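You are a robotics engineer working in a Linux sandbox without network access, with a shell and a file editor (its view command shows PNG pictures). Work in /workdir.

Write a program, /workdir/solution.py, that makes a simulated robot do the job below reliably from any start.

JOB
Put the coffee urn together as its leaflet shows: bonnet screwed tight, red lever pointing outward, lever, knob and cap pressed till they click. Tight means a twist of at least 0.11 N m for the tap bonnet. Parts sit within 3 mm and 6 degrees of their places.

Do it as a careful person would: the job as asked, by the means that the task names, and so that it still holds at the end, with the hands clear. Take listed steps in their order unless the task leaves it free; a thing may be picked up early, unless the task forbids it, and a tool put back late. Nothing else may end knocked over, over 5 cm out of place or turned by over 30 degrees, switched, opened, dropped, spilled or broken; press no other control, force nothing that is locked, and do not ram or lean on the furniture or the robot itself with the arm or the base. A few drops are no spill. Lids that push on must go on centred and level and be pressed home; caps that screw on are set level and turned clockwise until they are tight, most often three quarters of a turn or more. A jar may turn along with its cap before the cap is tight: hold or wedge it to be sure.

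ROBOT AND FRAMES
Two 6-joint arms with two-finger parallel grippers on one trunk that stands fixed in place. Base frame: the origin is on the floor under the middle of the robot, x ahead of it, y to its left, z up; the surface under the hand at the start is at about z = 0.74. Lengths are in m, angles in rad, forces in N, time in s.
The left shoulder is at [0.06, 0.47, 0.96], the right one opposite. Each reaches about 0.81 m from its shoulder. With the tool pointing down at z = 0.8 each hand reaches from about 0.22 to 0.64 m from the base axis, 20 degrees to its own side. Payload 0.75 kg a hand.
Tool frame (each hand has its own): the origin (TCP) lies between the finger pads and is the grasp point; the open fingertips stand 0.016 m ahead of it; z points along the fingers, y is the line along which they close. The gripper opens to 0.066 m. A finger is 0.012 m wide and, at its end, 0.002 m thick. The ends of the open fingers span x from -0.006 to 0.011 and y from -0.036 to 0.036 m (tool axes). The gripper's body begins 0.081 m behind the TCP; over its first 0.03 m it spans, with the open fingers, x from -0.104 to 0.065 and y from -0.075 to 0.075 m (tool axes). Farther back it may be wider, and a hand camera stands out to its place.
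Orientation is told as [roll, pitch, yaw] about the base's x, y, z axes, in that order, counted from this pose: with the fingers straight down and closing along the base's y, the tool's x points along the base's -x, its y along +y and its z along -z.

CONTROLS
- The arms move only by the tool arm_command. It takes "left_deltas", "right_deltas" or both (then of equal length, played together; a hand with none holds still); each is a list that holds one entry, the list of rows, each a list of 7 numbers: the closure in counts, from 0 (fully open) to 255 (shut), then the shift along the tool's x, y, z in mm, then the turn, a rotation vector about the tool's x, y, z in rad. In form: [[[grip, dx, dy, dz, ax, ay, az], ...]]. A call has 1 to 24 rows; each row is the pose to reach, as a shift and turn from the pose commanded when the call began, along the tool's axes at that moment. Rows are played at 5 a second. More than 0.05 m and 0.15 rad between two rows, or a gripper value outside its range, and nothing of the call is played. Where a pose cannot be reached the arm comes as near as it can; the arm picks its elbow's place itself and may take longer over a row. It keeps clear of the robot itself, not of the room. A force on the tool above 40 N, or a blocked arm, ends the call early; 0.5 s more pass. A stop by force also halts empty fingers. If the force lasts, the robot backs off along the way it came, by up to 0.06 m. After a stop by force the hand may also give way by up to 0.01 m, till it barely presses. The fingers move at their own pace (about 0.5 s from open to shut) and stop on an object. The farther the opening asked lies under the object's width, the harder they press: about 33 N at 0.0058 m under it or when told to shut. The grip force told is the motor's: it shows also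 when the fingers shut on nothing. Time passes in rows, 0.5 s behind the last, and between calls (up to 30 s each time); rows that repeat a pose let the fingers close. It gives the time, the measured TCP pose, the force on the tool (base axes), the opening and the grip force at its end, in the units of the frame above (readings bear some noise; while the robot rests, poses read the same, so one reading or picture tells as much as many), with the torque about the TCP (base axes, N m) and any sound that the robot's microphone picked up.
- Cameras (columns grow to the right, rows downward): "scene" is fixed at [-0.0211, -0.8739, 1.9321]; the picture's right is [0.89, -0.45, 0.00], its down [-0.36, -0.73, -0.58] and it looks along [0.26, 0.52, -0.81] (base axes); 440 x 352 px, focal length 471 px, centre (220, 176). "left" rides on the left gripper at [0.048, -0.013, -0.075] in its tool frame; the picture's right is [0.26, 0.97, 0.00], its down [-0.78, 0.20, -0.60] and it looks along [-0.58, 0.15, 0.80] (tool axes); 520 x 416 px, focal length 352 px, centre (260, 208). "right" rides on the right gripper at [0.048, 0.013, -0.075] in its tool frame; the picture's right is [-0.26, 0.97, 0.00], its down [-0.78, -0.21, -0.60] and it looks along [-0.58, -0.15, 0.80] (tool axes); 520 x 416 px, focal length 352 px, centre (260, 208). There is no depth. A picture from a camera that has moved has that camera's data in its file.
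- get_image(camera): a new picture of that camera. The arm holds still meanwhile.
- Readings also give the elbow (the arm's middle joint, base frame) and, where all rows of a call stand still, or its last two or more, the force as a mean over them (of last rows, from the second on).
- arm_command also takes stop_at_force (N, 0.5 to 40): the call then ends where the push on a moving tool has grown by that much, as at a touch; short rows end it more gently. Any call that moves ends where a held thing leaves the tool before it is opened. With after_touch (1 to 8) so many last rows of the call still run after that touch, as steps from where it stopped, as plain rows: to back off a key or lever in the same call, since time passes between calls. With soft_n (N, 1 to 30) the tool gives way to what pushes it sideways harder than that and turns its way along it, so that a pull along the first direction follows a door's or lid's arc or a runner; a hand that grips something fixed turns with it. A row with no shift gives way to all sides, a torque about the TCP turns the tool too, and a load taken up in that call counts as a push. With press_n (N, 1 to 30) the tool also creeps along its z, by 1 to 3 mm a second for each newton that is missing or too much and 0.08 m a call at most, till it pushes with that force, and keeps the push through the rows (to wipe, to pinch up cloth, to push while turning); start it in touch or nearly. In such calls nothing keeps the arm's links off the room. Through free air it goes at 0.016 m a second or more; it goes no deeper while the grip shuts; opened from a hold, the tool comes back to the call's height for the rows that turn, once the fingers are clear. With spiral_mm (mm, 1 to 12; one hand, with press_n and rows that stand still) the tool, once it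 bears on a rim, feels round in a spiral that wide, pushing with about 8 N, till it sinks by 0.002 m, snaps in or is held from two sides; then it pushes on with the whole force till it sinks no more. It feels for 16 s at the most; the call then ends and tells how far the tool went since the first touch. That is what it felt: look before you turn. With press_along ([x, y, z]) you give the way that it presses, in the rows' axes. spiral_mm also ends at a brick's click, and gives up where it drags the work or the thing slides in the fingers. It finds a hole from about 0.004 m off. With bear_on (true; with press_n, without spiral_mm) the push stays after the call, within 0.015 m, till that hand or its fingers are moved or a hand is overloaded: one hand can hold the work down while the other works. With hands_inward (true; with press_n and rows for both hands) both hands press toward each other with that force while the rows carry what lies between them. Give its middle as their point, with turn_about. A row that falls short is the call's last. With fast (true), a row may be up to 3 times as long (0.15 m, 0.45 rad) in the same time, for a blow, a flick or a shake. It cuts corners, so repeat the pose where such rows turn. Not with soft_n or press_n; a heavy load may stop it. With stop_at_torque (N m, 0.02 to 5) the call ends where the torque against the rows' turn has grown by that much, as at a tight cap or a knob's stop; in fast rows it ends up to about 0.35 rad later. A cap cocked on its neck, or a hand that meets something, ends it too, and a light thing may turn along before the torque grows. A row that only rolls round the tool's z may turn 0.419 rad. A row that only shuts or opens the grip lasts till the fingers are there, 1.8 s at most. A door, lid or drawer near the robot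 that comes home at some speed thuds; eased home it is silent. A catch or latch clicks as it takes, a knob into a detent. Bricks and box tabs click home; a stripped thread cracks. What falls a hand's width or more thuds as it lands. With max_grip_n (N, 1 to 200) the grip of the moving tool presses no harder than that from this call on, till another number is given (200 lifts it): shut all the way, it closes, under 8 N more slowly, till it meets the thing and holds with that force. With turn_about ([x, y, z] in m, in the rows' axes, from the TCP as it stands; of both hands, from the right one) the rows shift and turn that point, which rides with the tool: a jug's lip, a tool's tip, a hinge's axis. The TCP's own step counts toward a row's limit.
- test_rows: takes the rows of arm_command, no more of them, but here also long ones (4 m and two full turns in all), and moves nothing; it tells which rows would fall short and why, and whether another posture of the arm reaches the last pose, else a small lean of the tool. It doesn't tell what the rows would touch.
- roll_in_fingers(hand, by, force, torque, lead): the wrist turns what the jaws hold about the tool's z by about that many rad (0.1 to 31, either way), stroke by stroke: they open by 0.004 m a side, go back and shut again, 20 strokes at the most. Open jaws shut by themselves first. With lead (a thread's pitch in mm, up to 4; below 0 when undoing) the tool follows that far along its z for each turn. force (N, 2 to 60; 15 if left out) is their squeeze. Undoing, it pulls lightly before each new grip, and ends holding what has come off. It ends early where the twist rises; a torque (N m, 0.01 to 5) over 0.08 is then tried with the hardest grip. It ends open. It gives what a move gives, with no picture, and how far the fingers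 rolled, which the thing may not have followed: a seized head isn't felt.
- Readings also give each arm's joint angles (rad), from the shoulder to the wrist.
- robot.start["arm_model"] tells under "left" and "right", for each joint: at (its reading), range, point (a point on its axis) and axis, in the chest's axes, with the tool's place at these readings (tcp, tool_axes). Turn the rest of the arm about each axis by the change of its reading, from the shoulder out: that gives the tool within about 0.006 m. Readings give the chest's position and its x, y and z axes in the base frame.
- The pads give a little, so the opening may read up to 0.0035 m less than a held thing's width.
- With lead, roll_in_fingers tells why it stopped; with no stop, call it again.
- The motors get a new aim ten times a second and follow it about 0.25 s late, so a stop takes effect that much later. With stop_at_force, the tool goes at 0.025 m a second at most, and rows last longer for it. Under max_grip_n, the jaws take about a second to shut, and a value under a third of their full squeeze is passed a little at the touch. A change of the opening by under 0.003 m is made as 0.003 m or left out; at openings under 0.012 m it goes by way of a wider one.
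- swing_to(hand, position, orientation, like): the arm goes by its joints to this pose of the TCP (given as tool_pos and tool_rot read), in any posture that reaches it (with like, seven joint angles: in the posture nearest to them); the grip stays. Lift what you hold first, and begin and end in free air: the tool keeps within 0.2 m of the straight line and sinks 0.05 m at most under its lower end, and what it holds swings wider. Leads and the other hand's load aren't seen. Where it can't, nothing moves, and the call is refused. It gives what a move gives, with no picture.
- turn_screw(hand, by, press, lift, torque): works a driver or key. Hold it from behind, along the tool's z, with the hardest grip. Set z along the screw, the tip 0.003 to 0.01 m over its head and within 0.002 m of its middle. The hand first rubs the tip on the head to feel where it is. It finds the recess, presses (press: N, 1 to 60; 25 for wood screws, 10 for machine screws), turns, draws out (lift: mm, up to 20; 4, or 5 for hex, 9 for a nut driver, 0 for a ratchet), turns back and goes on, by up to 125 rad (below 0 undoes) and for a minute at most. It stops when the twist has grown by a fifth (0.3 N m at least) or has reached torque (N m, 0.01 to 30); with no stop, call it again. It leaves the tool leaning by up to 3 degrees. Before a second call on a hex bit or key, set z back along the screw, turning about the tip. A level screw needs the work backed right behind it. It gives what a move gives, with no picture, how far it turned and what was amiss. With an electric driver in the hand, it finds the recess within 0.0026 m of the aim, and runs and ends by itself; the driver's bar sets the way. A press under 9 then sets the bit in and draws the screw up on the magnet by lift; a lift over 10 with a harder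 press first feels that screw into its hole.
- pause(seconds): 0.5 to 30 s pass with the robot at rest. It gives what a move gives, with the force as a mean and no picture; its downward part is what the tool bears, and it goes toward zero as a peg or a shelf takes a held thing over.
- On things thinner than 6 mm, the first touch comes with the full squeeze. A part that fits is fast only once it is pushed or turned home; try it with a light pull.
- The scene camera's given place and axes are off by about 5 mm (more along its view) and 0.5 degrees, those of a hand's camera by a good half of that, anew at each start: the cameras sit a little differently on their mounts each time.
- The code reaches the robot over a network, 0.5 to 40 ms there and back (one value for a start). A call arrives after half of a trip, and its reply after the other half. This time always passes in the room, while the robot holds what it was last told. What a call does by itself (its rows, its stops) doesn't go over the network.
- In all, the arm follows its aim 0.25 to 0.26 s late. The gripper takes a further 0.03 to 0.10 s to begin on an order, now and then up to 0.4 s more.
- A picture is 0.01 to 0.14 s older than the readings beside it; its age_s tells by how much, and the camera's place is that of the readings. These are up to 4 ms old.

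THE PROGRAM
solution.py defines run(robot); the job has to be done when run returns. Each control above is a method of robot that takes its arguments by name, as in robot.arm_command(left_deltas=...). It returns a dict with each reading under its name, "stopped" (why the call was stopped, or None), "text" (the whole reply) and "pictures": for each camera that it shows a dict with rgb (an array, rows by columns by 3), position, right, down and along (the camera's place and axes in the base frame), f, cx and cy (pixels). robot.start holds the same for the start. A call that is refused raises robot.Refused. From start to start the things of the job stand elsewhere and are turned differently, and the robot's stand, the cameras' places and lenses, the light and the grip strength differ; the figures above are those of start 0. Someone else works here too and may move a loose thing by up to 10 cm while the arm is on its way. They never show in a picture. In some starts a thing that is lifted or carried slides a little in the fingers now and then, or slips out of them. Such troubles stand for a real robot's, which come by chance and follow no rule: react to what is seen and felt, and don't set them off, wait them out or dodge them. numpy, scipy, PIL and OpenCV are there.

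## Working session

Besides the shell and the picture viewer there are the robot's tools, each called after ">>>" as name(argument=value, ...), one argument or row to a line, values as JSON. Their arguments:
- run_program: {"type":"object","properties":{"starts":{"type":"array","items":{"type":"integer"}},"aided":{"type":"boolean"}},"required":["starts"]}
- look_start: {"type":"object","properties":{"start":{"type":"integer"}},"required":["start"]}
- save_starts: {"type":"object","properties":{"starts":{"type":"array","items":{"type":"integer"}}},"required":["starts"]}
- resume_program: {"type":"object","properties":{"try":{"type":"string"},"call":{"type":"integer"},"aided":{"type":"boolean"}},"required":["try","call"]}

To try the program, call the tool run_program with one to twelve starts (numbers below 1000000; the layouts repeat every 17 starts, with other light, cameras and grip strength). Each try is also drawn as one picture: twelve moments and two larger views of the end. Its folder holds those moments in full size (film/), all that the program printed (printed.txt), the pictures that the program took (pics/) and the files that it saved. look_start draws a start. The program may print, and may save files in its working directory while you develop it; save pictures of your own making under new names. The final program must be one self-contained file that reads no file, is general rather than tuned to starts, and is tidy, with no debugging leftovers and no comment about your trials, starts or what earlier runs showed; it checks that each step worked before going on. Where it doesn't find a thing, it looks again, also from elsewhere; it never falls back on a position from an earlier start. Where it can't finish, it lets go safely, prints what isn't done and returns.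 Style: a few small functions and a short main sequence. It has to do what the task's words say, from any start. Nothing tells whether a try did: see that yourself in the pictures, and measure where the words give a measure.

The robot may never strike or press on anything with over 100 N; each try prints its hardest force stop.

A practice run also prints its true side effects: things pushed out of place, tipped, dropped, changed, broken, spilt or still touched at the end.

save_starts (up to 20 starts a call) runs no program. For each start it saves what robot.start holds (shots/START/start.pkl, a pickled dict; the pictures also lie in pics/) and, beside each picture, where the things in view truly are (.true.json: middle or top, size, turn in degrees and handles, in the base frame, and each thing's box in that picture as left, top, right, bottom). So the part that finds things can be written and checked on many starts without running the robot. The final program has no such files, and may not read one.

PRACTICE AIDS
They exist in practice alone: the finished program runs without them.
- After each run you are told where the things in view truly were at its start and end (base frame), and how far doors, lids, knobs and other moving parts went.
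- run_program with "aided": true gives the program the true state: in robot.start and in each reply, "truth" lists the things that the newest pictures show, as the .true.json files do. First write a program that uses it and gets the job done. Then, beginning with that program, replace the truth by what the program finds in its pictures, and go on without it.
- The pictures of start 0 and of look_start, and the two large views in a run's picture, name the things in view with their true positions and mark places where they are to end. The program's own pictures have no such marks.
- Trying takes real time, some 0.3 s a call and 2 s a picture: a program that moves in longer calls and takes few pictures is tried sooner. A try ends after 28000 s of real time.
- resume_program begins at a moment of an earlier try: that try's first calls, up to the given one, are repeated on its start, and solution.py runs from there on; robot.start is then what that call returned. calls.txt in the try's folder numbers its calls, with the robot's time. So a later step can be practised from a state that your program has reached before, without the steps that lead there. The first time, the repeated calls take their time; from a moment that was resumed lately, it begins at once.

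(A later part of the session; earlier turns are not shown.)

```bash
cd /workdir; ls; ls src dev; cat dev/mk.sh; wc -l src/*.py; diff -r /tmp/src_034 src
```

```text
__pycache__
dev
pics
runs
shots
solution.py
src
start0
view
dev:
ba.py
ba0.pkl
ba1.pkl
ba2.py
base.py
cr.py
crop.py
data.py
dev
drops.py
e1.py
e2.py
e3.py
e4.py
e5.py
e6.py
em.py
fing.py
fing2.py
geo.py
hooks.py
jumps.py
kin.py
lay.py
lens.py
lst.py
m1.py
m2.py
m3.py
mk.sh
mock.py
mock2.py
mv.py
off.py
old_g_skills.txt
ortho.py
ov.py
phases.py
pv.py
rl.py
scatter.py
sealx.py
shapes0.py
sheet.py
shp.py
slips.py
strict.py
sub.py
sv.py
t10.py
t11.py
t12.py
t13.py
t14.py
t15.py
t16.py
t17.py
t18.py
t19.py
t2.py
t20.py
t21.py
t22.py
t23.py
t24.py
t25.py
t26.py
t27.py
t28.py
t29.py
t3.py
t30.py
t31.py
t32.py
t33.py
t34.py
t35.py
t36.py
t37.py
t38.py
t39.py
t4.py
t40.py
t41.py
t42.py
t43.py
t44.py
t45.py
t46.py
t47.py
t48.py
t49.py
t5.py
t50.py
t51.py
t52.py
t53.py
t54.py
t55.py
t56.py
t57.py
t58.py
t59.py
t6.py
t60.py
t7.py
t8.py
t9.py
t_cal.py
tr.py
upr.py
view

src:
a_kin.py
b_view.py
c_model.py
d_arm.py
e_plan.py
f_find.py
g_cell.py
h_moves.py
i_steps.py
j_main.py
#!/bin/bash
# usage: mk.sh [dev tails...]
cd /workdir; cat src/*.py > solution.py; for t in "$@"; do cat dev/$t.py >> solution.py; done; python3 -m py_compile solution.py && wc -l solution.py
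  162 src/a_kin.py
  175 src/b_view.py
  248 src/c_model.py
  138 src/d_arm.py
  332 src/e_plan.py
  123 src/f_find.py
  156 src/g_cell.py
  255 src/h_moves.py
  335 src/i_steps.py
   47 src/j_main.py
 1971 total
diff -r /tmp/src_034/d_arm.py src/d_arm.py
62,63c62,64
<             name, self.held = self.held.name, None
<             raise Trouble(f"the {name} slipped out of the fingers")
---
>             part, self.held = self.held, None
>             part.pose = self.taken_from
>             raise Trouble(f"the {part.name} slipped out of the fingers")
diff -r /tmp/src_034/e_plan.py src/e_plan.py
229a230,231
>     if part.name == "pump" and part.fallen:  # this is where it balances
>         hold = 45
263c265,266
<     routes[0].cost += 4 * (part.fallen and name != "tube")
---
>     if part.fallen:
>         routes[0].cost += {"tube": 0, "pump": np.inf}.get(name, 4)
diff -r /tmp/src_034/g_cell.py src/g_cell.py
5c5
< PARKED = (0.27, 0.42, 1.08, -0.8, 0.5)
---
> PARKED = (0.27, 0.42, 1.08, -1.15, 0.6)
95c95
<     """The part, if it shows clearly in one of these poses."""
---
>     """The part, if it shows clearly in one of these poses. The spreader's many holes lend some support to any outline."""
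97c97
<     return max([(0.38, None), *found], key=lambda entry: entry[0])[1]
---
>     return max([(0.5 if name == "spreader" else 0.38, None), *found], key=lambda entry: entry[0])[1]
diff -r /tmp/src_034/h_moves.py src/h_moves.py
31,32c31,33
< def vantage(cell, arms, point, distance):
<     """The handiest arm and hand pose whose camera sees the point from this distance, between the fingertips."""
---
> def vantage(cell, arms, point, distance, slant=0):
>     """The handiest arm and hand pose whose camera sees the point from this distance, between the fingertips.
>     Hands that are tilted by about `slant` are preferred."""
37c38
<         found.append((strain(arm, [hand], 0.066, obstacles) + tilt + 3 * (obstacles.distance(sight).min() < 0), arm, hand))
---
>         found.append((strain(arm, [hand], 0.066, obstacles) + abs(tilt - slant) + 3 * (obstacles.distance(sight).min() < 0), arm, hand))
53a55,60
> def bore_shows(cap, views):
>     outward = np.array([cap.pose.R @ rot_z(angle)[:, 0] for angle in HEADINGS])
>     rim = cap.pose.p + 6.3 * MM * outward, np.cross(cap.pose.axis, outward)
>     return np.mean([outline_match(view, *view.normals(*rim)) for view in views]) > 0.33
> 
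> 
60,61c67,76
<     guesses = [(pose + spot, doubt, 0) for kind in ("standing", "lying", "inverted") for pose in attitudes(part.name, kind)]
<     refit_among(part, views, cell.things, [(part.pose, doubt, 0), *guesses], convincing=1)
---
> 
>     def fit_as(*kinds, also=()):
>         poses = [*also, *(pose + spot for kind in kinds for pose in attitudes(part.name, kind))]
>         refit_among(part, views, cell.things, [(pose, doubt, 0) for pose in poses], convincing=1)
> 
>     fit_as("standing", "lying", "inverted", also=[part.pose])
>     if part.name == "cap" and abs(part.pose.axis[2]) > 0.7:  # only its bore tells its two ends apart
>         fit_as("inverted")
>         if not bore_shows(part, views):
>             fit_as("standing")
diff -r /tmp/src_034/i_steps.py src/i_steps.py
23,24c23,24
<         if part_is_there and self.name == "lid":  # from close by, the lid would hide the whole pot
<             hand = vantage(self.cell, [self.arm], self.place(200).p, 0.22)[1]
---
>         if part_is_there and self.name == "lid":  # from close by or from above, the lid would hide the whole pot
>             hand = vantage(self.cell, [self.arm], self.place(130).p, 0.26, slant=0.5)[1]
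```

```bash
cd /workdir; cat src/a_kin.py src/b_view.py
```

```text
"""Assembles the coffee urn with two arms, guided by the hand cameras."""
import contextlib
import itertools
from dataclasses import dataclass, replace

import cv2
import numpy as np
from scipy.optimize import least_squares
from scipy.spatial.transform import Rotation

MM = 0.001
TABLE = 0.74
TRAY_HALF = np.array([0.1625, 0.1325])
UP = np.array([0.0, 0.0, 1.0])
FINGERS_DOWN = np.diag([-1.0, 1.0, -1.0])
JOINT_LOW = np.array([-3.0, -1.75, 0.36, -2.9, 0.27, -2.95])  # the wrist keeps away from its straight position
JOINT_HIGH = np.array([3.0, 1.18, 3.0, 2.9, 2.13, 2.95])
JOINT_STIFFNESS = np.array([50, 265, 227, 12, 37, 10])


class Trouble(Exception):
    """A step did not work out."""


# ---------------------------------------------------------------- geometry

def rot(vector):
    return cv2.Rodrigues(np.asarray(vector, float))[0]


def rotvec(R):
    return Rotation.from_matrix(R).as_rotvec()


def rot_y(a):
    return rot([0, a, 0])


def rot_z(a):
    return rot([0, 0, a])


def wrap(a):
    return (a + np.pi) % (2 * np.pi) - np.pi


def norm(v):
    return np.linalg.norm(v, axis=-1)


def unit(v):
    return v / (norm(v)[..., None] + 1e-12)


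def bearing(v):
    return np.arctan2(v[1], v[0])


class Pose:
    """A rigid frame. `a @ b` chains frames and `a + v` shifts one."""

    def __init__(self, p=(0, 0, 0), R=np.eye(3)):
        self.p, self.R = np.array(p, float), R

    def __matmul__(self, other):
        return Pose(self.out(other.p), self.R @ other.R)

    def __add__(self, shift):
        return Pose(self.p + shift, self.R)

    def inv(self):
        return Pose(-self.p @ self.R, self.R.T)

    def out(self, points):
        return points @ self.R.T + self.p

    def into(self, points):
        return (points - self.p) @ self.R

    def nudged(self, twist):
        return Pose(self.p + twist[:3], rot(twist[3:]) @ self.R)

    def twist_to(self, other):
        return np.r_[other.p - self.p, rotvec(other.R @ self.R.T)]

    def turned(self, angle, centre):
        return Pose(centre, rot_z(angle)) @ (self + -centre)

    @property
    def axis(self):
        return self.R[:, 2]

    @property
    def yaw(self):
        return bearing(self.R[:, 0])

    @property
    def lean(self):
        return np.arccos(np.clip(self.R[2, 2], -1, 1))


def hand_pose(p, heading, tilt):
    """Fingers down at p, their tips leaning by tilt toward the heading."""
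    return Pose(p, rot_z(heading) @ rot_y(-tilt) @ FINGERS_DOWN)


# -------------------------------------------------------------- kinematics

def shoulder(side):
    return np.array([0.06, 0.47 * side, 0.96])


def links(side, q):
    """The tool's pose, and each joint's axis and place. side: 1 left, -1 right."""
    waist = rot_z(-side * q[0])
    upper = waist @ rot_y(q[1])
    fore = upper @ rot_y(q[2])
    rolled = fore @ rot_z(-side * q[3])
    tool = rolled @ rot_y(q[4]) @ rot_z(-side * q[5])
    top = shoulder(side)
    elbow = top + upper @ [0.05955, 0, 0.3]
    wrist = elbow + 0.3 * fore[:, 2]
    axes = [-side * UP, waist[:, 1], waist[:, 1], -side * fore[:, 2], rolled[:, 1], -side * tool[:, 2]]
    places = [top, top, elbow, wrist, wrist, wrist]
    return Pose(wrist + 0.1997 * tool[:, 2], tool), np.array(axes), np.array(places)


def forward(side, q):
    return links(side, q)[0]


def jacobian(side, q):
    tool, axes, places = links(side, q)
    return np.c_[np.cross(axes, tool.p - places), axes].T


def inverse(side, pose, wrist_back=False):
    """Joint angles for a pose, with the elbow up. Out of reach, the arm is stretched."""
    wrist = pose.p - 0.1997 * pose.axis - shoulder(side)
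    upper, fore, crook = np.hypot(0.05955, 0.3), 0.3, np.arctan2(0.05955, 0.3)
    bend = np.arccos(np.clip((wrist @ wrist - upper**2 - fore**2) / (2 * upper * fore), -1, 1))
    lift = np.arctan2(norm(wrist[:2]), wrist[2]) - np.arctan2(fore * np.sin(bend), upper + fore * np.cos(bend))
    M = (rot_z(bearing(wrist)) @ rot_y(lift + bend)).T @ pose.R
    roll, pitch, spin = -side * bearing(M[:, 2]), np.arccos(np.clip(M[2, 2], -1, 1)), -side * np.arctan2(M[2, 1], -M[2, 0])
    if wrist_back:
        roll, pitch, spin = wrap(roll + np.pi), -pitch, wrap(spin + np.pi)
    return np.array([-side * bearing(wrist), lift - crook, bend + crook, roll, pitch, spin])


def joint_room(q):
    """How far (rad) the joints stay from the ends of their range."""
    return min((q - JOINT_LOW).min(), (JOINT_HIGH - q).min())


def sag_and_friction(side, q):
    """How far each joint rests off its aim under gravity, and the half width of its friction band."""
    tool, axes, places = links(side, q)
    masses = [(0.8, places[1:3].mean(0), 2), (0.9, places[2:4].mean(0), 3), (0.9, tool.out(np.array([-0.012, 0, -0.115])), 6)]
    load = sum((np.cross(centre - places, -9.81 * mass * UP) * axes).sum(1) * (np.arange(6) < joints) for mass, centre, joints in masses)
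    sag = load * [0, 2.4, 1.9, 5, 5, 5]
    friction = [1.3, 3.5, 6.5, 4.3, 3.5, 3.5] + np.abs(load) * [0, 1.4, 0, 0, 0, 0]
    return sag / 1000, friction / 1000


# ---------------------------------------------------------------- pictures

def nominal_mount(side):
    along, right = np.array([-0.5767, 0.1528 * side, 0.8025]), np.array([0.2561 * side, 0.9666, 0])
    return Pose([0.0481, -0.0129 * side, -0.075], Rotation.from_matrix(np.c_[right, np.cross(along, right), along]).as_matrix())


def finger_outline(sign, width):
    """A finger's silhouette in the tool frame: root, three corners of the tip, root."""
    corners = np.array([(24.6, 24.3, -55), (7.5, 1.8, 16), (7.5, 0, 16), (-2.1, 0, 16), (-22.1, 4.2, -55)])
    return (corners * MM + [0, width / 2, 0]) * [1, sign, 1]


def sample(image, pixels):
    """Interpolated values of an image, with its channels along the last axis."""
    flat = pixels.reshape(-1, 2).astype(np.float32)
    padded = np.pad(flat, ((0, 1024 - len(flat) % 1024), (0, 0))).reshape(-1, 1024, 2)
    values = cv2.remap(image, padded, None, cv2.INTER_LINEAR)
    return values.reshape(padded.size // 2, -1)[:len(flat)].reshape(pixels.shape[:-1] + (values.size * 2 // padded.size,))


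class View:
    """A hand camera's picture with the readings that go with it."""

    def __init__(self, arm, picture):
        self.arm, self.q, self.width = arm, arm.q, arm.width
        self.rgb, self.f = picture["rgb"], picture["f"]
        self.centre = np.array([picture["cx"], picture["cy"]]) - 0.5
        smooth = cv2.GaussianBlur(np.sqrt(self.rgb.astype(np.float32) + 4), (0, 0), 0.8) * 8
        self.slopes = cv2.Sobel(smooth, -1, 1, 0, ksize=1), cv2.Sobel(smooth, -1, 0, 1, ksize=1)
        self.place()
        self.mask_fingers()

    def place(self):
        self.tool = self.arm.pose_at(self.q)
        self.camera = self.tool @ self.arm.mount

    def mask_fingers(self):
        hidden = np.zeros(self.rgb.shape[:2], np.uint8)
        for sign in (-1, 1):
            rear = np.array([(21, 7, -35), (21, 60, -35), (-28, 5, -76), (-28, 90, -76)]) * MM
            solid = np.r_[finger_outline(sign, self.width), (rear + [0, self.width / 2, 0]) * [1, sign, 1]]
            pixels = self.pixels(self.tool.out(solid)).round().astype(np.int32)
            for corners in (pixels[:5], pixels[4:]):
                cv2.fillConvexPoly(hidden, cv2.convexHull(corners), 1)
        self.clear = 1 - cv2.dilate(hidden, np.ones((7, 7)))
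        self.clear[:3] = self.clear[-3:] = self.clear[:, :3] = self.clear[:, -3:] = 0

    def tints(self):
        """Brightness, blueness and redness of each pixel, all relative to the table's."""
        logs = np.log(cv2.GaussianBlur(self.rgb.astype(np.float32) + 6, (0, 0), 0.7) / self.arm.table_colour)
        return (logs @ [[0, 0, 1], [1, -1, -1], [0, 1, 0]]).astype(np.float32)

    def pixels(self, points):
        local = self.camera.into(points)
        return self.centre + self.f * local[..., :2] / np.maximum(local[..., 2:], 1e-3)

    def on_level(self, pixels, z):
        """Where the rays through these pixels meet the height z."""
        rays = np.c_[(pixels - self.centre) / self.f, np.ones(len(pixels))] @ self.camera.R.T
        return self.camera.p + rays * (z - self.camera.p[2]) / np.minimum(rays[:, 2:], -1e-3)

    def shows(self, pixels):
        return sample(self.clear, pixels)[..., 0] > 0

    def normals(self, points, tangents):
        pixels = self.pixels(points)
        along = unit(self.pixels(points + 1e-4 * tangents) - pixels)
        return pixels, along[..., ::-1] * [-1, 1]

    def edge_strength(self, pixels, normals):
        """How much more the picture changes across an edge than along it."""
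        gx, gy = (sample(slope, pixels) for slope in self.slopes)
        nx, ny = normals[..., :1].astype(np.float32), normals[..., 1:].astype(np.float32)
        return np.maximum(norm(gx * nx + gy * ny) - norm(gx * ny - gy * nx), 0) / np.sqrt(3)

    def nearest_edges(self, pixels, normals, reach):
        """Distance along each normal to the likeliest edge, and a weight for it."""
        steps = np.arange(-reach - 0.5, reach + 0.51, 0.5)
        strength = self.edge_strength(pixels[:, None] + normals[:, None] * steps[:, None], normals[:, None])
        before, here, after = strength[:, :-2], strength[:, 1:-1], strength[:, 2:]
        score = ((here >= before) & (here > after)) * here / (here + 4) * np.exp(-1.4 * (steps[1:-1] / reach) ** 2)
        best = np.arange(len(pixels)), score.argmax(1)
        a, b, c = before[best], here[best], after[best]
        distance = steps[1:-1][best[1]] + 0.25 * np.clip((a - c) / np.minimum(a - 2 * b + c, -1e-6), -1, 1)
        return distance, (score[best] > 0) * (b / (b + 4)) ** 2 / (1 + (distance / (0.3 * reach)) ** 2)


# ------------------------------------------------------------- calibration

def calibrate_mount(arm, views):
    """Places the camera on the hand so that the open fingers appear where they do."""
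    brightest = cv2.GaussianBlur(np.max([view.rgb for view in views], 0)[..., 1], (0, 0), 0.7)
    dark = (brightest < 0.65 * np.median(brightest[:80])).astype(np.uint8)
    outside, inside = (cv2.distanceTransform(part, cv2.DIST_L2, 5) for part in (1 - dark, dark))
    distance = cv2.GaussianBlur(outside - inside + (dark - 0.5).astype(np.float32), (0, 0), 1)
    points = []
    for sign in (-1, 1):
        root, outer, inner, far, far_root = finger_outline(sign, arm.width)
        points += [np.linspace(outer, 0.55 * outer + 0.45 * root, 14), np.linspace(inner, far, 8)[1:-1],
                   np.linspace(far, 0.5 * (far + far_root), 14)]
    points, view = np.vstack(points), views[0]

    def misfit(shift):
        arm.mount = nominal_mount(arm.side) + shift * MM
        view.place()
        return np.r_[sample(distance, view.pixels(view.tool.out(points)))[:, 0], shift / 3]

    starts = [np.array(shift, float) for shift in itertools.product((-4, 4), repeat=3)]
    fits = [least_squares(misfit, start, loss="cauchy", diff_step=0.03) for start in starts]
    misfit(min(fits, key=lambda result: result.cost).x)


def calibrate_colour(arm, views):
    """Learns how the bare table looks to this camera."""
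    grid = np.mgrid[10:510:8, 10:400:8].reshape(2, -1).T.astype(float)
    colours = []
    for view in views:
        x, y, _ = view.on_level(grid, TABLE).T
        colours.append(sample(view.rgb, grid[view.shows(grid) & (x > 0.2) & (x < 0.7) & (np.abs(y) < 0.5)]))
    colours = np.vstack(colours) + 6.0
    arm.table_colour = np.median(colours[colours[:, 2] < 0.98 * colours[:, 1]], 0)


def tray_border(view):
    """Pixels where the blue tray meets the green table."""
    _, blue, red = view.tints().transpose(2, 0, 1)
    tray = cv2.morphologyEx((blue > 0.2).astype(np.uint8), cv2.MORPH_OPEN, np.ones((3, 3)))
    table = cv2.erode((np.hypot(blue, red) < 0.07).astype(np.uint8), np.ones((5, 5)))
    near = cv2.dilate(table, np.ones((11, 11))) & cv2.dilate(cv2.erode(tray, np.ones((9, 9))), np.ones((15, 15)))
    rims = cv2.findContours(tray, cv2.RETR_EXTERNAL, cv2.CHAIN_APPROX_NONE)[0]
    pixels = np.vstack([np.zeros((0, 2), int)] + [rim[::3, 0] for rim in rims if len(rim) > 150])
    pixels = pixels[near[pixels[:, 1], pixels[:, 0]] > 0].astype(float)
    ground = view.on_level(pixels, TABLE)
    return pixels[view.shows(pixels) & (ground[:, 1] * view.arm.side > 0) & (norm(ground - view.camera.p) < 0.6)]


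def outside_tray(tray, points):
    """Signed distance of points from a tray's outline, seen from above."""
    beyond = np.abs(tray.into(points)[..., :2]) - TRAY_HALF + 0.012
    return norm(np.maximum(beyond, 0)) + np.minimum(beyond.max(-1), 0) - 0.012


def calibrate_arm(arm, views):
    """Finds the joints' zero errors that make all views agree on the tray. Returns the tray's pose."""
    borders = [tray_border(view) for view in views]
    if sum(len(border) > 30 for border in borders) < 3:
        raise Trouble("a tray is not in view")
    mount = arm.mount
    spread = np.r_[0.02, 0.007, 0.007, [0.04] * 3, [0.0007] * 3, [0.005] * 3, 0.008, 0.003]

    def misfit(x):
        arm.zero, twist, shift = np.split(x[3:] * spread, [6, 12])
        arm.mount, arm.shift = mount.nudged(twist), np.r_[shift, 0]
        tray, errors = Pose([x[0], x[1], TABLE], rot_z(x[2])), []
        for view, border in zip(views, borders):
            view.place()
            errors.append(np.min([outside_tray(tray, view.on_level(border, TABLE + z)) for z in (0.002, 0.012)], 0))
        return np.concatenate(errors) + 0.0004, tray

    def cost(x, scale):
        errors = misfit(x)[0] / scale
        tool_error = np.mean([view.tool.p - forward(arm.side, view.q).p for view in views], 0)[:2] - [-0.0015, 0]
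        return np.r_[0.25 * np.sign(errors) * np.sqrt(np.log1p(errors**2)), x[3:], tool_error / 0.003]

    ground = np.vstack([view.on_level(border, TABLE) for view, border in zip(views, borders)])
    x = np.r_[np.percentile(ground[:, :2], (3, 97), axis=0).mean(0), np.zeros(15)]
    for scale in (0.02, 0.008, 0.003, 0.001):
        x = least_squares(cost, x, args=[scale], x_scale=np.r_[0.01, 0.01, 0.03, np.ones(14)], max_nfev=15).x
    errors, tray = misfit(x)
    if np.mean(np.abs(errors) < 0.002) < 0.6:
        raise Trouble("the views disagree about a tray")
    return tray
```

```bash
cd /workdir; cat src/c_model.py src/d_arm.py
```

```text
# ------------------------------------------------------------------ shapes

class Lathe:
    """A solid of revolution, given by (radius, height) corners in mm, standing at (x, y)."""

    def __init__(self, corners, at=(0, 0)):
        self.corners = np.array(corners, float).reshape(-1, 2) * MM
        self.origin = Pose(np.r_[at, 0] * MM)
        self.radius, self.top = self.corners.max(0)

    def outline(self, eye, step):
        """Points and tangents of the creases and of the silhouette seen from the eye."""
        pieces, facing = [], bearing(eye)
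        for r, z in self.corners[self.corners[:, 0] > 0]:
            a = facing + np.linspace(0, 2 * np.pi, int(np.clip(2 * np.pi * r / step, 10, 120)), endpoint=False)
            pieces.append(np.c_[r * np.cos(a), r * np.sin(a), z + 0 * a, -np.sin(a), np.cos(a), 0 * a])
        for (r0, z0), (r1, z1) in zip(self.corners, self.corners[1:]):
            if z1 - z0 > 0.002:
                cosine = (r0 + (r1 - r0) * (eye[2] - z0) / (z1 - z0)) / (norm(eye[:2]) + 1e-9)
                for a in facing + np.arccos(cosine) * np.array([-1, 1]) if abs(cosine) < 1 else ():
                    ends = [[(r + 3e-5) * np.cos(a), (r + 3e-5) * np.sin(a), z] for r, z in ((r0, z0), (r1, z1))]
                    pieces.append(segment(*np.array(ends), step))
        return np.vstack(pieces)

    def hides(self, points, eye):
        rays = unit(eye - points)
        (r0, z0), (dr, dz) = self.corners[:-1].T, np.diff(self.corners, axis=0).T
        (x, y, z), (dx, dy, dh) = points.T[:, :, None], rays.T[:, :, None] + 1e-9
        flat = dz == 0
        t = (z0 - z) / dh
        r = np.hypot(x + t * dx, y + t * dy)
        hit = flat & (t > 4e-4) & ((r - r0) * (r - r0 - dr) <= 0)
        dz = np.where(flat, 1, dz)
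        g, h = r0 + dr / dz * (z - z0), dr / dz * dh
        a, b, c = dx**2 + dy**2 - h**2 + 1e-12, x * dx + y * dy - g * h, x**2 + y**2 - g**2
        discriminant = b * b - a * c
        for sign in (-1, 1):
            t = (sign * np.sqrt(np.abs(discriminant)) - b) / a
            hit |= ~flat & (discriminant > 1e-12) & (t > 4e-4) & (np.abs((z + t * dh - z0) / dz - 0.5) <= 0.5)
        return hit.any(1)

    def distance(self, points, slim):
        """Its hollows count as free only for the points marked as slim."""
        r, z = norm(points[:, :2])[:, None], points[:, 2:]
        low, high = np.minimum(self.corners[:-1], self.corners[1:]), np.maximum(self.corners[:-1], self.corners[1:])
        inner = np.where(slim[:, None] & (low[:, 0] > 0), low[:, 0], -1)
        gaps = np.maximum(np.maximum(r - high[:, 0], inner - r), np.maximum(z - high[:, 1], -z))
        return gaps.min(1)


class Box:
    """A block between two corners in mm, turned by an angle about the vertical."""

    def __init__(self, low, high, angle=0):
        low, high = np.array(low) * MM, np.array(high) * MM
        self.half, self.origin = (high - low) / 2, Pose(R=rot_z(angle)) @ Pose((low + high) / 2)
        self.radius, self.top = norm(self.half[:2]), high[2]

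    def outline(self, eye, step):
        corners = np.array(list(itertools.product((-1, 1), repeat=3)))
        return np.vstack([segment(a * self.half, b * self.half, step)
                          for a, b in itertools.combinations(corners, 2) if (a != b).sum() == 1])

    def hides(self, points, eye):
        rays = unit(eye - points) + 1e-9
        enter, leave = ((sign * np.sign(rays) * (self.half - 1e-4) - points) / rays for sign in (-1, 1))
        return leave.min(1) > np.maximum(enter.max(1), 0)

    def distance(self, points, slim):
        return (np.abs(points) - self.half).max(1)


def segment(a, b, step):
    count = int(np.clip(norm(b - a) / step, 1, 40))
    return np.c_[a + (b - a) * (np.arange(count)[:, None] + 0.5) / count, np.tile(unit(b - a), (count, 1))]


def peg(x, y, radius, top):
    return Lathe([0, 0, radius, 0, radius, top, 0, top], (x, y))


TAP, GAUGE, POT = (133, 0), (0, 124), (0, 0)
SHAPES = {
    "pot": [Lathe([0, 5, 85.7, 5, 85.7, 26, 80, 27, 80, 174.5, 77.2, 174.5, 77.2, 38, 0, 38])],
    "handles": [Box((78, -21.5, 147), (101.5, 21.5, 155.5), angle) for angle in np.radians([-40, 140])],
    "tap": [Lathe([0, 19.5, 5, 19.5, 5, 35.5, 13.6, 35.5, 13.8, 71, 10.4, 71, 8.9, 69.5, 8.9, 46, 0, 46], TAP)],
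    "gauge": [Lathe([0, 34.5, 13.8, 34.5, 13.8, 58.3, 11.8, 58.3, 10.4, 57, 10.4, 46, 0, 46], GAUGE)],
    "plunger": [Lathe([0, 0, 7, 0, 8.5, 1.5, 8.5, 27, 11.7, 27, 11.7, 29.3, 3.4, 29.3, 3.4, 65, 0, 65])],
    "spring": [Lathe([4.4, 0, 6.2, 0, 6.2, 16.3, 4.4, 16.3, 4.4, 0])],
    "bonnet": [Lathe([0, 19, 14.5, 19, 14.5, 0, 18.3, 0, 18.3, 33.6, 5.9, 33.6, 4.2, 31.8, 4.2, 20, 0, 20])],
    "lever": [Lathe([0, 0, 9, 0, 9, 19.8, 0, 19.8]), Box((6.5, -6.5, 9), (41, 6.5, 17.9))],
    "seal": [Lathe([6.3, 1.3, 7.6, 0, 8.7, 0, 10, 1.3, 10, 25.2, 8.7, 26.5, 7.6, 26.5, 6.3, 25.2, 6.3, 1.3])],
    "tube": [Lathe([0, 0, 6, 0, 6, 31, 6, 46, 6, 61, 6, 76, 6, 91, 6, 122, 0, 122])],
    "cap": [Lathe([0, 12, 6.3, 12, 6.3, 0, 10, 0, 10, 13, 10, 15.5, 8.5, 17, 0, 17])],
    "pump": [Lathe([0, 0, 22, 0, 24.8, 3.6, 6, 16.6, 6, 66, 11, 66, 11, 68.5, 6, 68.5, 6, 144, 4.5, 145.7, 0, 145.7])],
    "basket": [Lathe([0, 0, 55, 0, 55, 47.4, 52.3, 47.4, 52.3, 3.6, 9.8, 3.6, 9.8, 45.5, 6.5, 45.5, 6.5, 1, 0, 1])],
    "spreader": [Lathe([0, 0, 57, 0, 57, 3, 11.7, 3, 11.7, 19, 6.6, 19, 6.6, 1, 0, 1])],
    "lid": [Lathe([0, 0, 75, 0, 75, 9, 83.4, 9, 83.4, 10.5, 20, 23.4, 20, 38.4, 14.1, 38.4, 14.1, 20.5, 0, 20.5])],
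    "knob": [Lathe([0, 0, 11.5, 0, 13.3, 1.7, 13.3, 11, 18, 11, 18, 24.8, 13, 29.7, 0, 29.7])],
    "right tray": [peg(35, -85, 9.6, 29), peg(-29.5, 80.5, 12, 18)],
}
TRAY_RIM = [Box((-163, -133, 0), (163, 133, 4))] + [Box((x - 3, -133, 0), (x + 3, 133, 12.5)) for x in (-160, 160)] \
    + [Box((-163, y - 3, 0), (163, y + 3, 12.5)) for y in (-130, 130)]
FITTINGS = {
    "pot": [Box((78, -7, 36), (125, 7, 58), angle) for angle in (0, np.pi / 2)],
    "right tray": TRAY_RIM + [peg(-30.5, 15.5, 4, 14), peg(-92, 78.5, 4, 14), Box((-127, 69, 0), (-120, 88, 15))],
    "left tray": TRAY_RIM + [Box((-126, y - 4, 0), (-55, y + 4, 12)) for y in (-80.5, 0)],
}
GLASS = ("tube", "knob")


class Body:
    """A thing of known shape, with its pose and the uncertainty of that pose. It may carry further pieces."""

    def __init__(self, name, pose, pieces=None):
        self.name, self.pose = name, pose
        self.pieces = pieces or {name: Pose()}
        self.covariance = spread(3 * MM, 2 * MM, 0.02, 0.03)
        self.squash = np.zeros((3, 3))  # how a soft thing is deformed by the fingers, in its own axes

    @property
    def fallen(self):
        return self.pose.lean > 1

    @property
    def middle(self):
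        return self.pose.out(np.array([0.016 * (self.name == "lever"), 0, SHAPES[self.name][0].top / 2]))

    def solids(self, *catalogues):
        for name, place in self.pieces.items():
            for catalogue in catalogues:
                for solid in catalogue.get(name, ()):
                    yield name, solid, self.pose @ place @ solid.origin

    def outline(self):
        return np.vstack([frame.out(solid.outline(UP + 1, 0.008)[:, :3]) for _, solid, frame in self.solids(SHAPES)])

    def only(self, names):
        return Body(self.name, self.pose, {name: place for name, place in self.pieces.items() if name in names})

    def edges(self, view, others=(), gap=2.5):
        """Visible points of the outline with their tangents, about `gap` pixels apart."""
        eye, outlines = view.camera.p, []
        screens = [entry for body in (self, *others) if norm(body.pose.p - self.pose.p) < 0.3 for entry in body.solids(SHAPES)]
        for name, solid, frame in self.solids(SHAPES):
            outline = solid.outline(frame.into(eye), gap * norm(frame.p - eye) / view.f)
            outline = np.c_[frame.out(outline[:, :3]), outline[:, 3:] @ frame.R.T]
            for other, screen, place in screens:
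                if other == name or other not in GLASS:
                    outline = outline[~screen.hides(place.into(outline[:, :3]), place.into(eye))]
            outlines.append(outline)
        points, tangents = np.hsplit(np.vstack(outlines), 2)
        strain = self.pose.R @ self.squash @ self.pose.R.T
        return points + (points - self.pose.p) @ strain, tangents + tangents @ strain


def spread(sideways, height, lean, turn):
    return np.diag(np.square([sideways, sideways, height, lean, lean, turn]))


# ----------------------------------------------------------------- fitting

CAMERA_DOUBT = spread(0.15 * MM, 0.15 * MM, 0, 0)


def outline_match(view, pixels, normals):
    """How well outlines, given along the leading axes, show in the picture: from 0 to 1."""
    shown, strength = view.shows(pixels), view.edge_strength(pixels, normals)
    return (shown * strength / (strength + 4)).sum(-1) / (shown.sum(-1) + 6)


def image_motion(view, points, normals):
    """Pixels that points move along their normals for each metre of shift."""
    local = view.camera.into(points)
    return (np.c_[normals, -(normals * local[:, :2]).sum(1) / local[:, 2]] * view.f / local[:, 2:]) @ view.camera.R.T


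def shown_edges(body, view, others):
    points, tangents = body.edges(view, others)
    pixels, normals = view.normals(points, tangents)
    shown = view.shows(pixels)
    return points[shown], pixels[shown], normals[shown]


def match(body, views, others=()):
    outlines = [(view, *shown_edges(body, view, [other for other in others if other is not body])[1:]) for view in views]
    return np.average([outline_match(*entry) for entry in outlines], weights=[len(entry[1]) + 1 for entry in outlines])


def best_shift(body, views, others):
    """The shift, within the body's uncertainty, at which its outline shows best."""
    outlines = [(view, *shown_edges(body, view, others)) for view in views]
    outlines = [entry for entry in outlines if len(entry[1]) >= 12]
    if not outlines:
        return None
    variances, axes = np.linalg.eigh(body.covariance[:3, :3])
    pixel = min(np.median(norm(points - view.camera.p)) / view.f for view, points, _, _ in outlines)
    step = max(1.5 * pixel, 0.3 * variances.prod() ** (1 / 6))
    grid = np.array(list(itertools.product(*(step * np.arange(-n, n + 1) for n in 3 * np.sqrt(variances) // step))))
    unlikely = (grid**2 / variances).sum(1)
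    shifts, score = grid[unlikely < 10] @ axes.T, -0.005 * unlikely[unlikely < 10]
    for view, points, _, normals in outlines:
        some = slice(None, None, 1 + len(points) // 140)
        score += outline_match(view, view.pixels(points[some] + shifts[:, None]), normals[some]) / len(outlines)
    return shifts[score.argmax()]


def refit(body, views, others=(), together=False):
    """Updates the body's pose from pictures, if need be together with the others that hide parts of it.
    Returns how well its outline shows, or 0 when it is out of view."""
    def move(pose):
        for other in others if together else ():
            other.pose = pose @ body.pose.inv() @ other.pose
        body.pose = pose

    others = [other for other in others if other is not body]
    prior, certainty = body.pose, np.linalg.inv(body.covariance)
    shift = best_shift(body, views, others)
    if shift is None:
        return 0.0
    move(prior + shift)
    for reach in (7, 5, 4, 3, 2, 2):
        information, pull = certainty.copy(), certainty @ body.pose.twist_to(prior)
        for view in views:
            points, pixels, normals = shown_edges(body, view, others)
            distance, weight = view.nearest_edges(pixels, normals, reach)
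            weight *= 60 / (weight.sum() + 60)
            motion = image_motion(view, points, normals)
            rows = np.c_[motion, np.cross(points - body.pose.p, motion)]
            evidence = rows.T @ (rows * weight[:, None])
            doubt = np.linalg.inv(np.eye(6) + evidence @ CAMERA_DOUBT)
            information += doubt @ evidence
            pull += doubt @ rows.T @ (weight * distance)
        move(body.pose.nudged(np.linalg.solve(information, pull)))
    body.covariance = np.linalg.inv((information + information.T) / 2)
    return match(body, views, others)


def refit_among(body, views, others, guesses, convincing=0.55):
    """Refits from guesses (pose, uncertainty, handicap) until one is convincing, and keeps the best."""
    fits = []
    for body.pose, body.covariance, handicap in guesses:
        fits.append((refit(body, views, others) - handicap, body.pose))
        score, body.pose = max(fits, key=lambda fit: fit[0])
        if len(fits) > 1 and score > convincing:
            break


# --------------------------------------------------------------------- arm

class Arm:
    """One arm with its gripper and camera. Poses are those of the real tool, in the base frame."""

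    def __init__(self, robot, name):
        self.robot, self.name, self.side = robot, name, 1 if name == "left" else -1
        self.zero, self.shift, self.mount = np.zeros(6), np.zeros(3), nominal_mount(self.side)
        self.table_colour = None
        self.grip, self.trim = 0, np.zeros(6)
        self.held = self.in_hand = self.taken_from = None
        self.clicked = self.steadying = False
        self.take(robot.start)
        self.aim, self.aim_is_exact = self.order(self.q), False

    def take(self, reply):
        turn = Rotation.from_euler("xyz", reply[f"{self.name}_tool_rot"]).as_matrix()
        read = Pose(reply[f"{self.name}_tool_pos"], turn @ FINGERS_DOWN)
        self.q = inverse(self.side, read, wrist_back=reply[f"{self.name}_joint angles"][5] < 0)
        self.width, self.reply = reply[f"{self.name}_gripper_width"], reply
        self.clicked = (self.clicked or "snap" in reply["text"] or "click" in reply["text"]) and "pop" not in reply["text"]
        if self.held:
            self.held.pose = self.pose @ self.in_hand

    @property
    def pose(self):
        return self.pose_at(self.q)

    def pose_at(self, q):
        return forward(self.side, q + self.zero) + self.shift

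    def joints(self, pose):
        return inverse(self.side, pose + -self.shift) - self.zero

    def look(self):
        return View(self, self.robot.get_image(camera=self.name)["pictures"][self.name])

    def order(self, q, travel=0.0, wrench=np.zeros(6)):
        """The aim that brings the soft joints to q after this travel, while the tool exerts the wrench."""
        sag, friction = sag_and_friction(self.side, q)
        bending = jacobian(self.side, q).T @ wrench / JOINT_STIFFNESS
        return q - sag + friction * np.clip(travel / 0.001, -1, 1) + bending + self.trim

    def play(self, aims, **options):
        """Sends the joint aims as rows, with more rows put in where they lie far apart."""
        poses = [forward(self.side, self.aim)]
        for aim in aims:
            poses += line(poses[-1], forward(self.side, aim), 0.04, 0.13)
        for first in range(0, len(poses) - 1, 24):
            rows = [Pose().twist_to(poses[first].inv() @ pose) / [MM, MM, MM, 1, 1, 1] for pose in poses[first + 1:first + 25]]
            self.take(self.robot.arm_command(**{f"{self.name}_deltas": [[[self.grip, *row.tolist()] for row in rows]]}, **options))
            if self.reply["stopped"] or "short by" in self.reply["text"]:
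                self.aim, self.aim_is_exact = self.order(self.q), False
                return
        self.aim = aims[-1]

    def check(self):
        stopped = self.reply["stopped"] or ""
        if self.held and (self.width < 0.003 or "left the tool" in stopped):
            part, self.held = self.held, None
            part.pose = self.taken_from
            raise Trouble(f"the {part.name} slipped out of the fingers")
        if stopped:
            raise Trouble(f"the {self.name} arm was stopped: {stopped}")

    def ease(self):
        """Stops pushing."""
        self.play([(self.aim + self.order(self.q)) / 2, self.order(self.q)])

    def glide(self, *goals):
        """Moves the tool in straight lines and leaves the joints at ease."""
        poses, q, aims = [self.pose], self.q, []
        for goal in goals:
            poses += line(poses[-1], goal, 0.02, 0.1)
        for pose in poses[1:]:
            before, q = q, self.joints(pose)
            aims.append(self.order(q, q - before))
        self.play(aims + aims[-1:] * 2 + [self.order(q)])
        self.check()
        return self.q - q

    def settle(self, goal, tolerance=0.0008):
        """Moves through free air until the readings agree with the goal."""
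        for _ in range(4):
            self.trim = np.clip(self.trim - 0.25 * self.glide(goal), -0.005, 0.005)
            error = self.pose.twist_to(goal)
            if norm(error[:3] * [1, 1, 0.6]) < tolerance and norm(error[3:]) < 0.012:
                break

    def jump(self, aim):
        """Sends the arm to its aim by the joints. Unlike rows, this does not count from the last command."""
        pose = forward(self.side, aim)
        angles = Rotation.from_matrix(pose.R @ FINGERS_DOWN).as_euler("xyz")
        with contextlib.suppress(self.robot.Refused):
            self.take(self.robot.swing_to(hand=self.name, position=pose.p.tolist(), orientation=angles.tolist(),
                                          like=np.insert(aim, 2, 0).tolist()))
            self.aim_is_exact = not self.reply["stopped"]
            self.aim = aim if self.aim_is_exact else self.order(self.q)
            self.check()

    def swing(self, q):
        """Goes to q with all joints moving evenly: in gentle rows, unless the wrist is too straight for that."""
        self.trim *= 0.5
        aim = self.order(q, q - self.q)
        if self.q[4] < 0.15:
            self.jump(aim)
        elif not self.aim_is_exact:
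            self.jump(self.order(self.q))
        if self.aim is not aim:
            rows = 3 + int(max(np.abs(aim - self.aim).max() / 0.08, norm(self.pose_at(q).p - self.pose.p) / 0.028))
            self.play(self.aim + np.outer(np.sin(np.linspace(0, np.pi / 2, rows)[1:])**2, aim - self.aim))
            self.check()
        if np.abs(self.q - q).max() > 0.1:
            self.jump(aim)
        if np.abs(self.q - q).max() > 0.1:
            raise Trouble(f"the {self.name} arm did not get where it should")

    def open(self, width=0.066):
        grip = int(np.clip(255 * (1 - width / 0.066), 0, 255))
        if grip != self.grip:
            self.grip = grip
            self.play([self.order(self.q)])

    def close(self, force):
        self.grip, aim = 255, self.order(self.q)
        for _ in range(6):
            self.play([aim] * 4, max_grip_n=force)
            if self.reply[f"{self.name}_grasp_force"] > 0.6 * min(force, 20):
                break


def line(start, end, step, turn):
    """Evenly spaced poses after start, up to end."""
    twist = start.twist_to(end)
    count = 1 + int(max(norm(twist[:3]) / step, norm(twist[3:]) / turn))
    return [start.nudged(twist * k / count) for k in range(1, count + 1)]
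```

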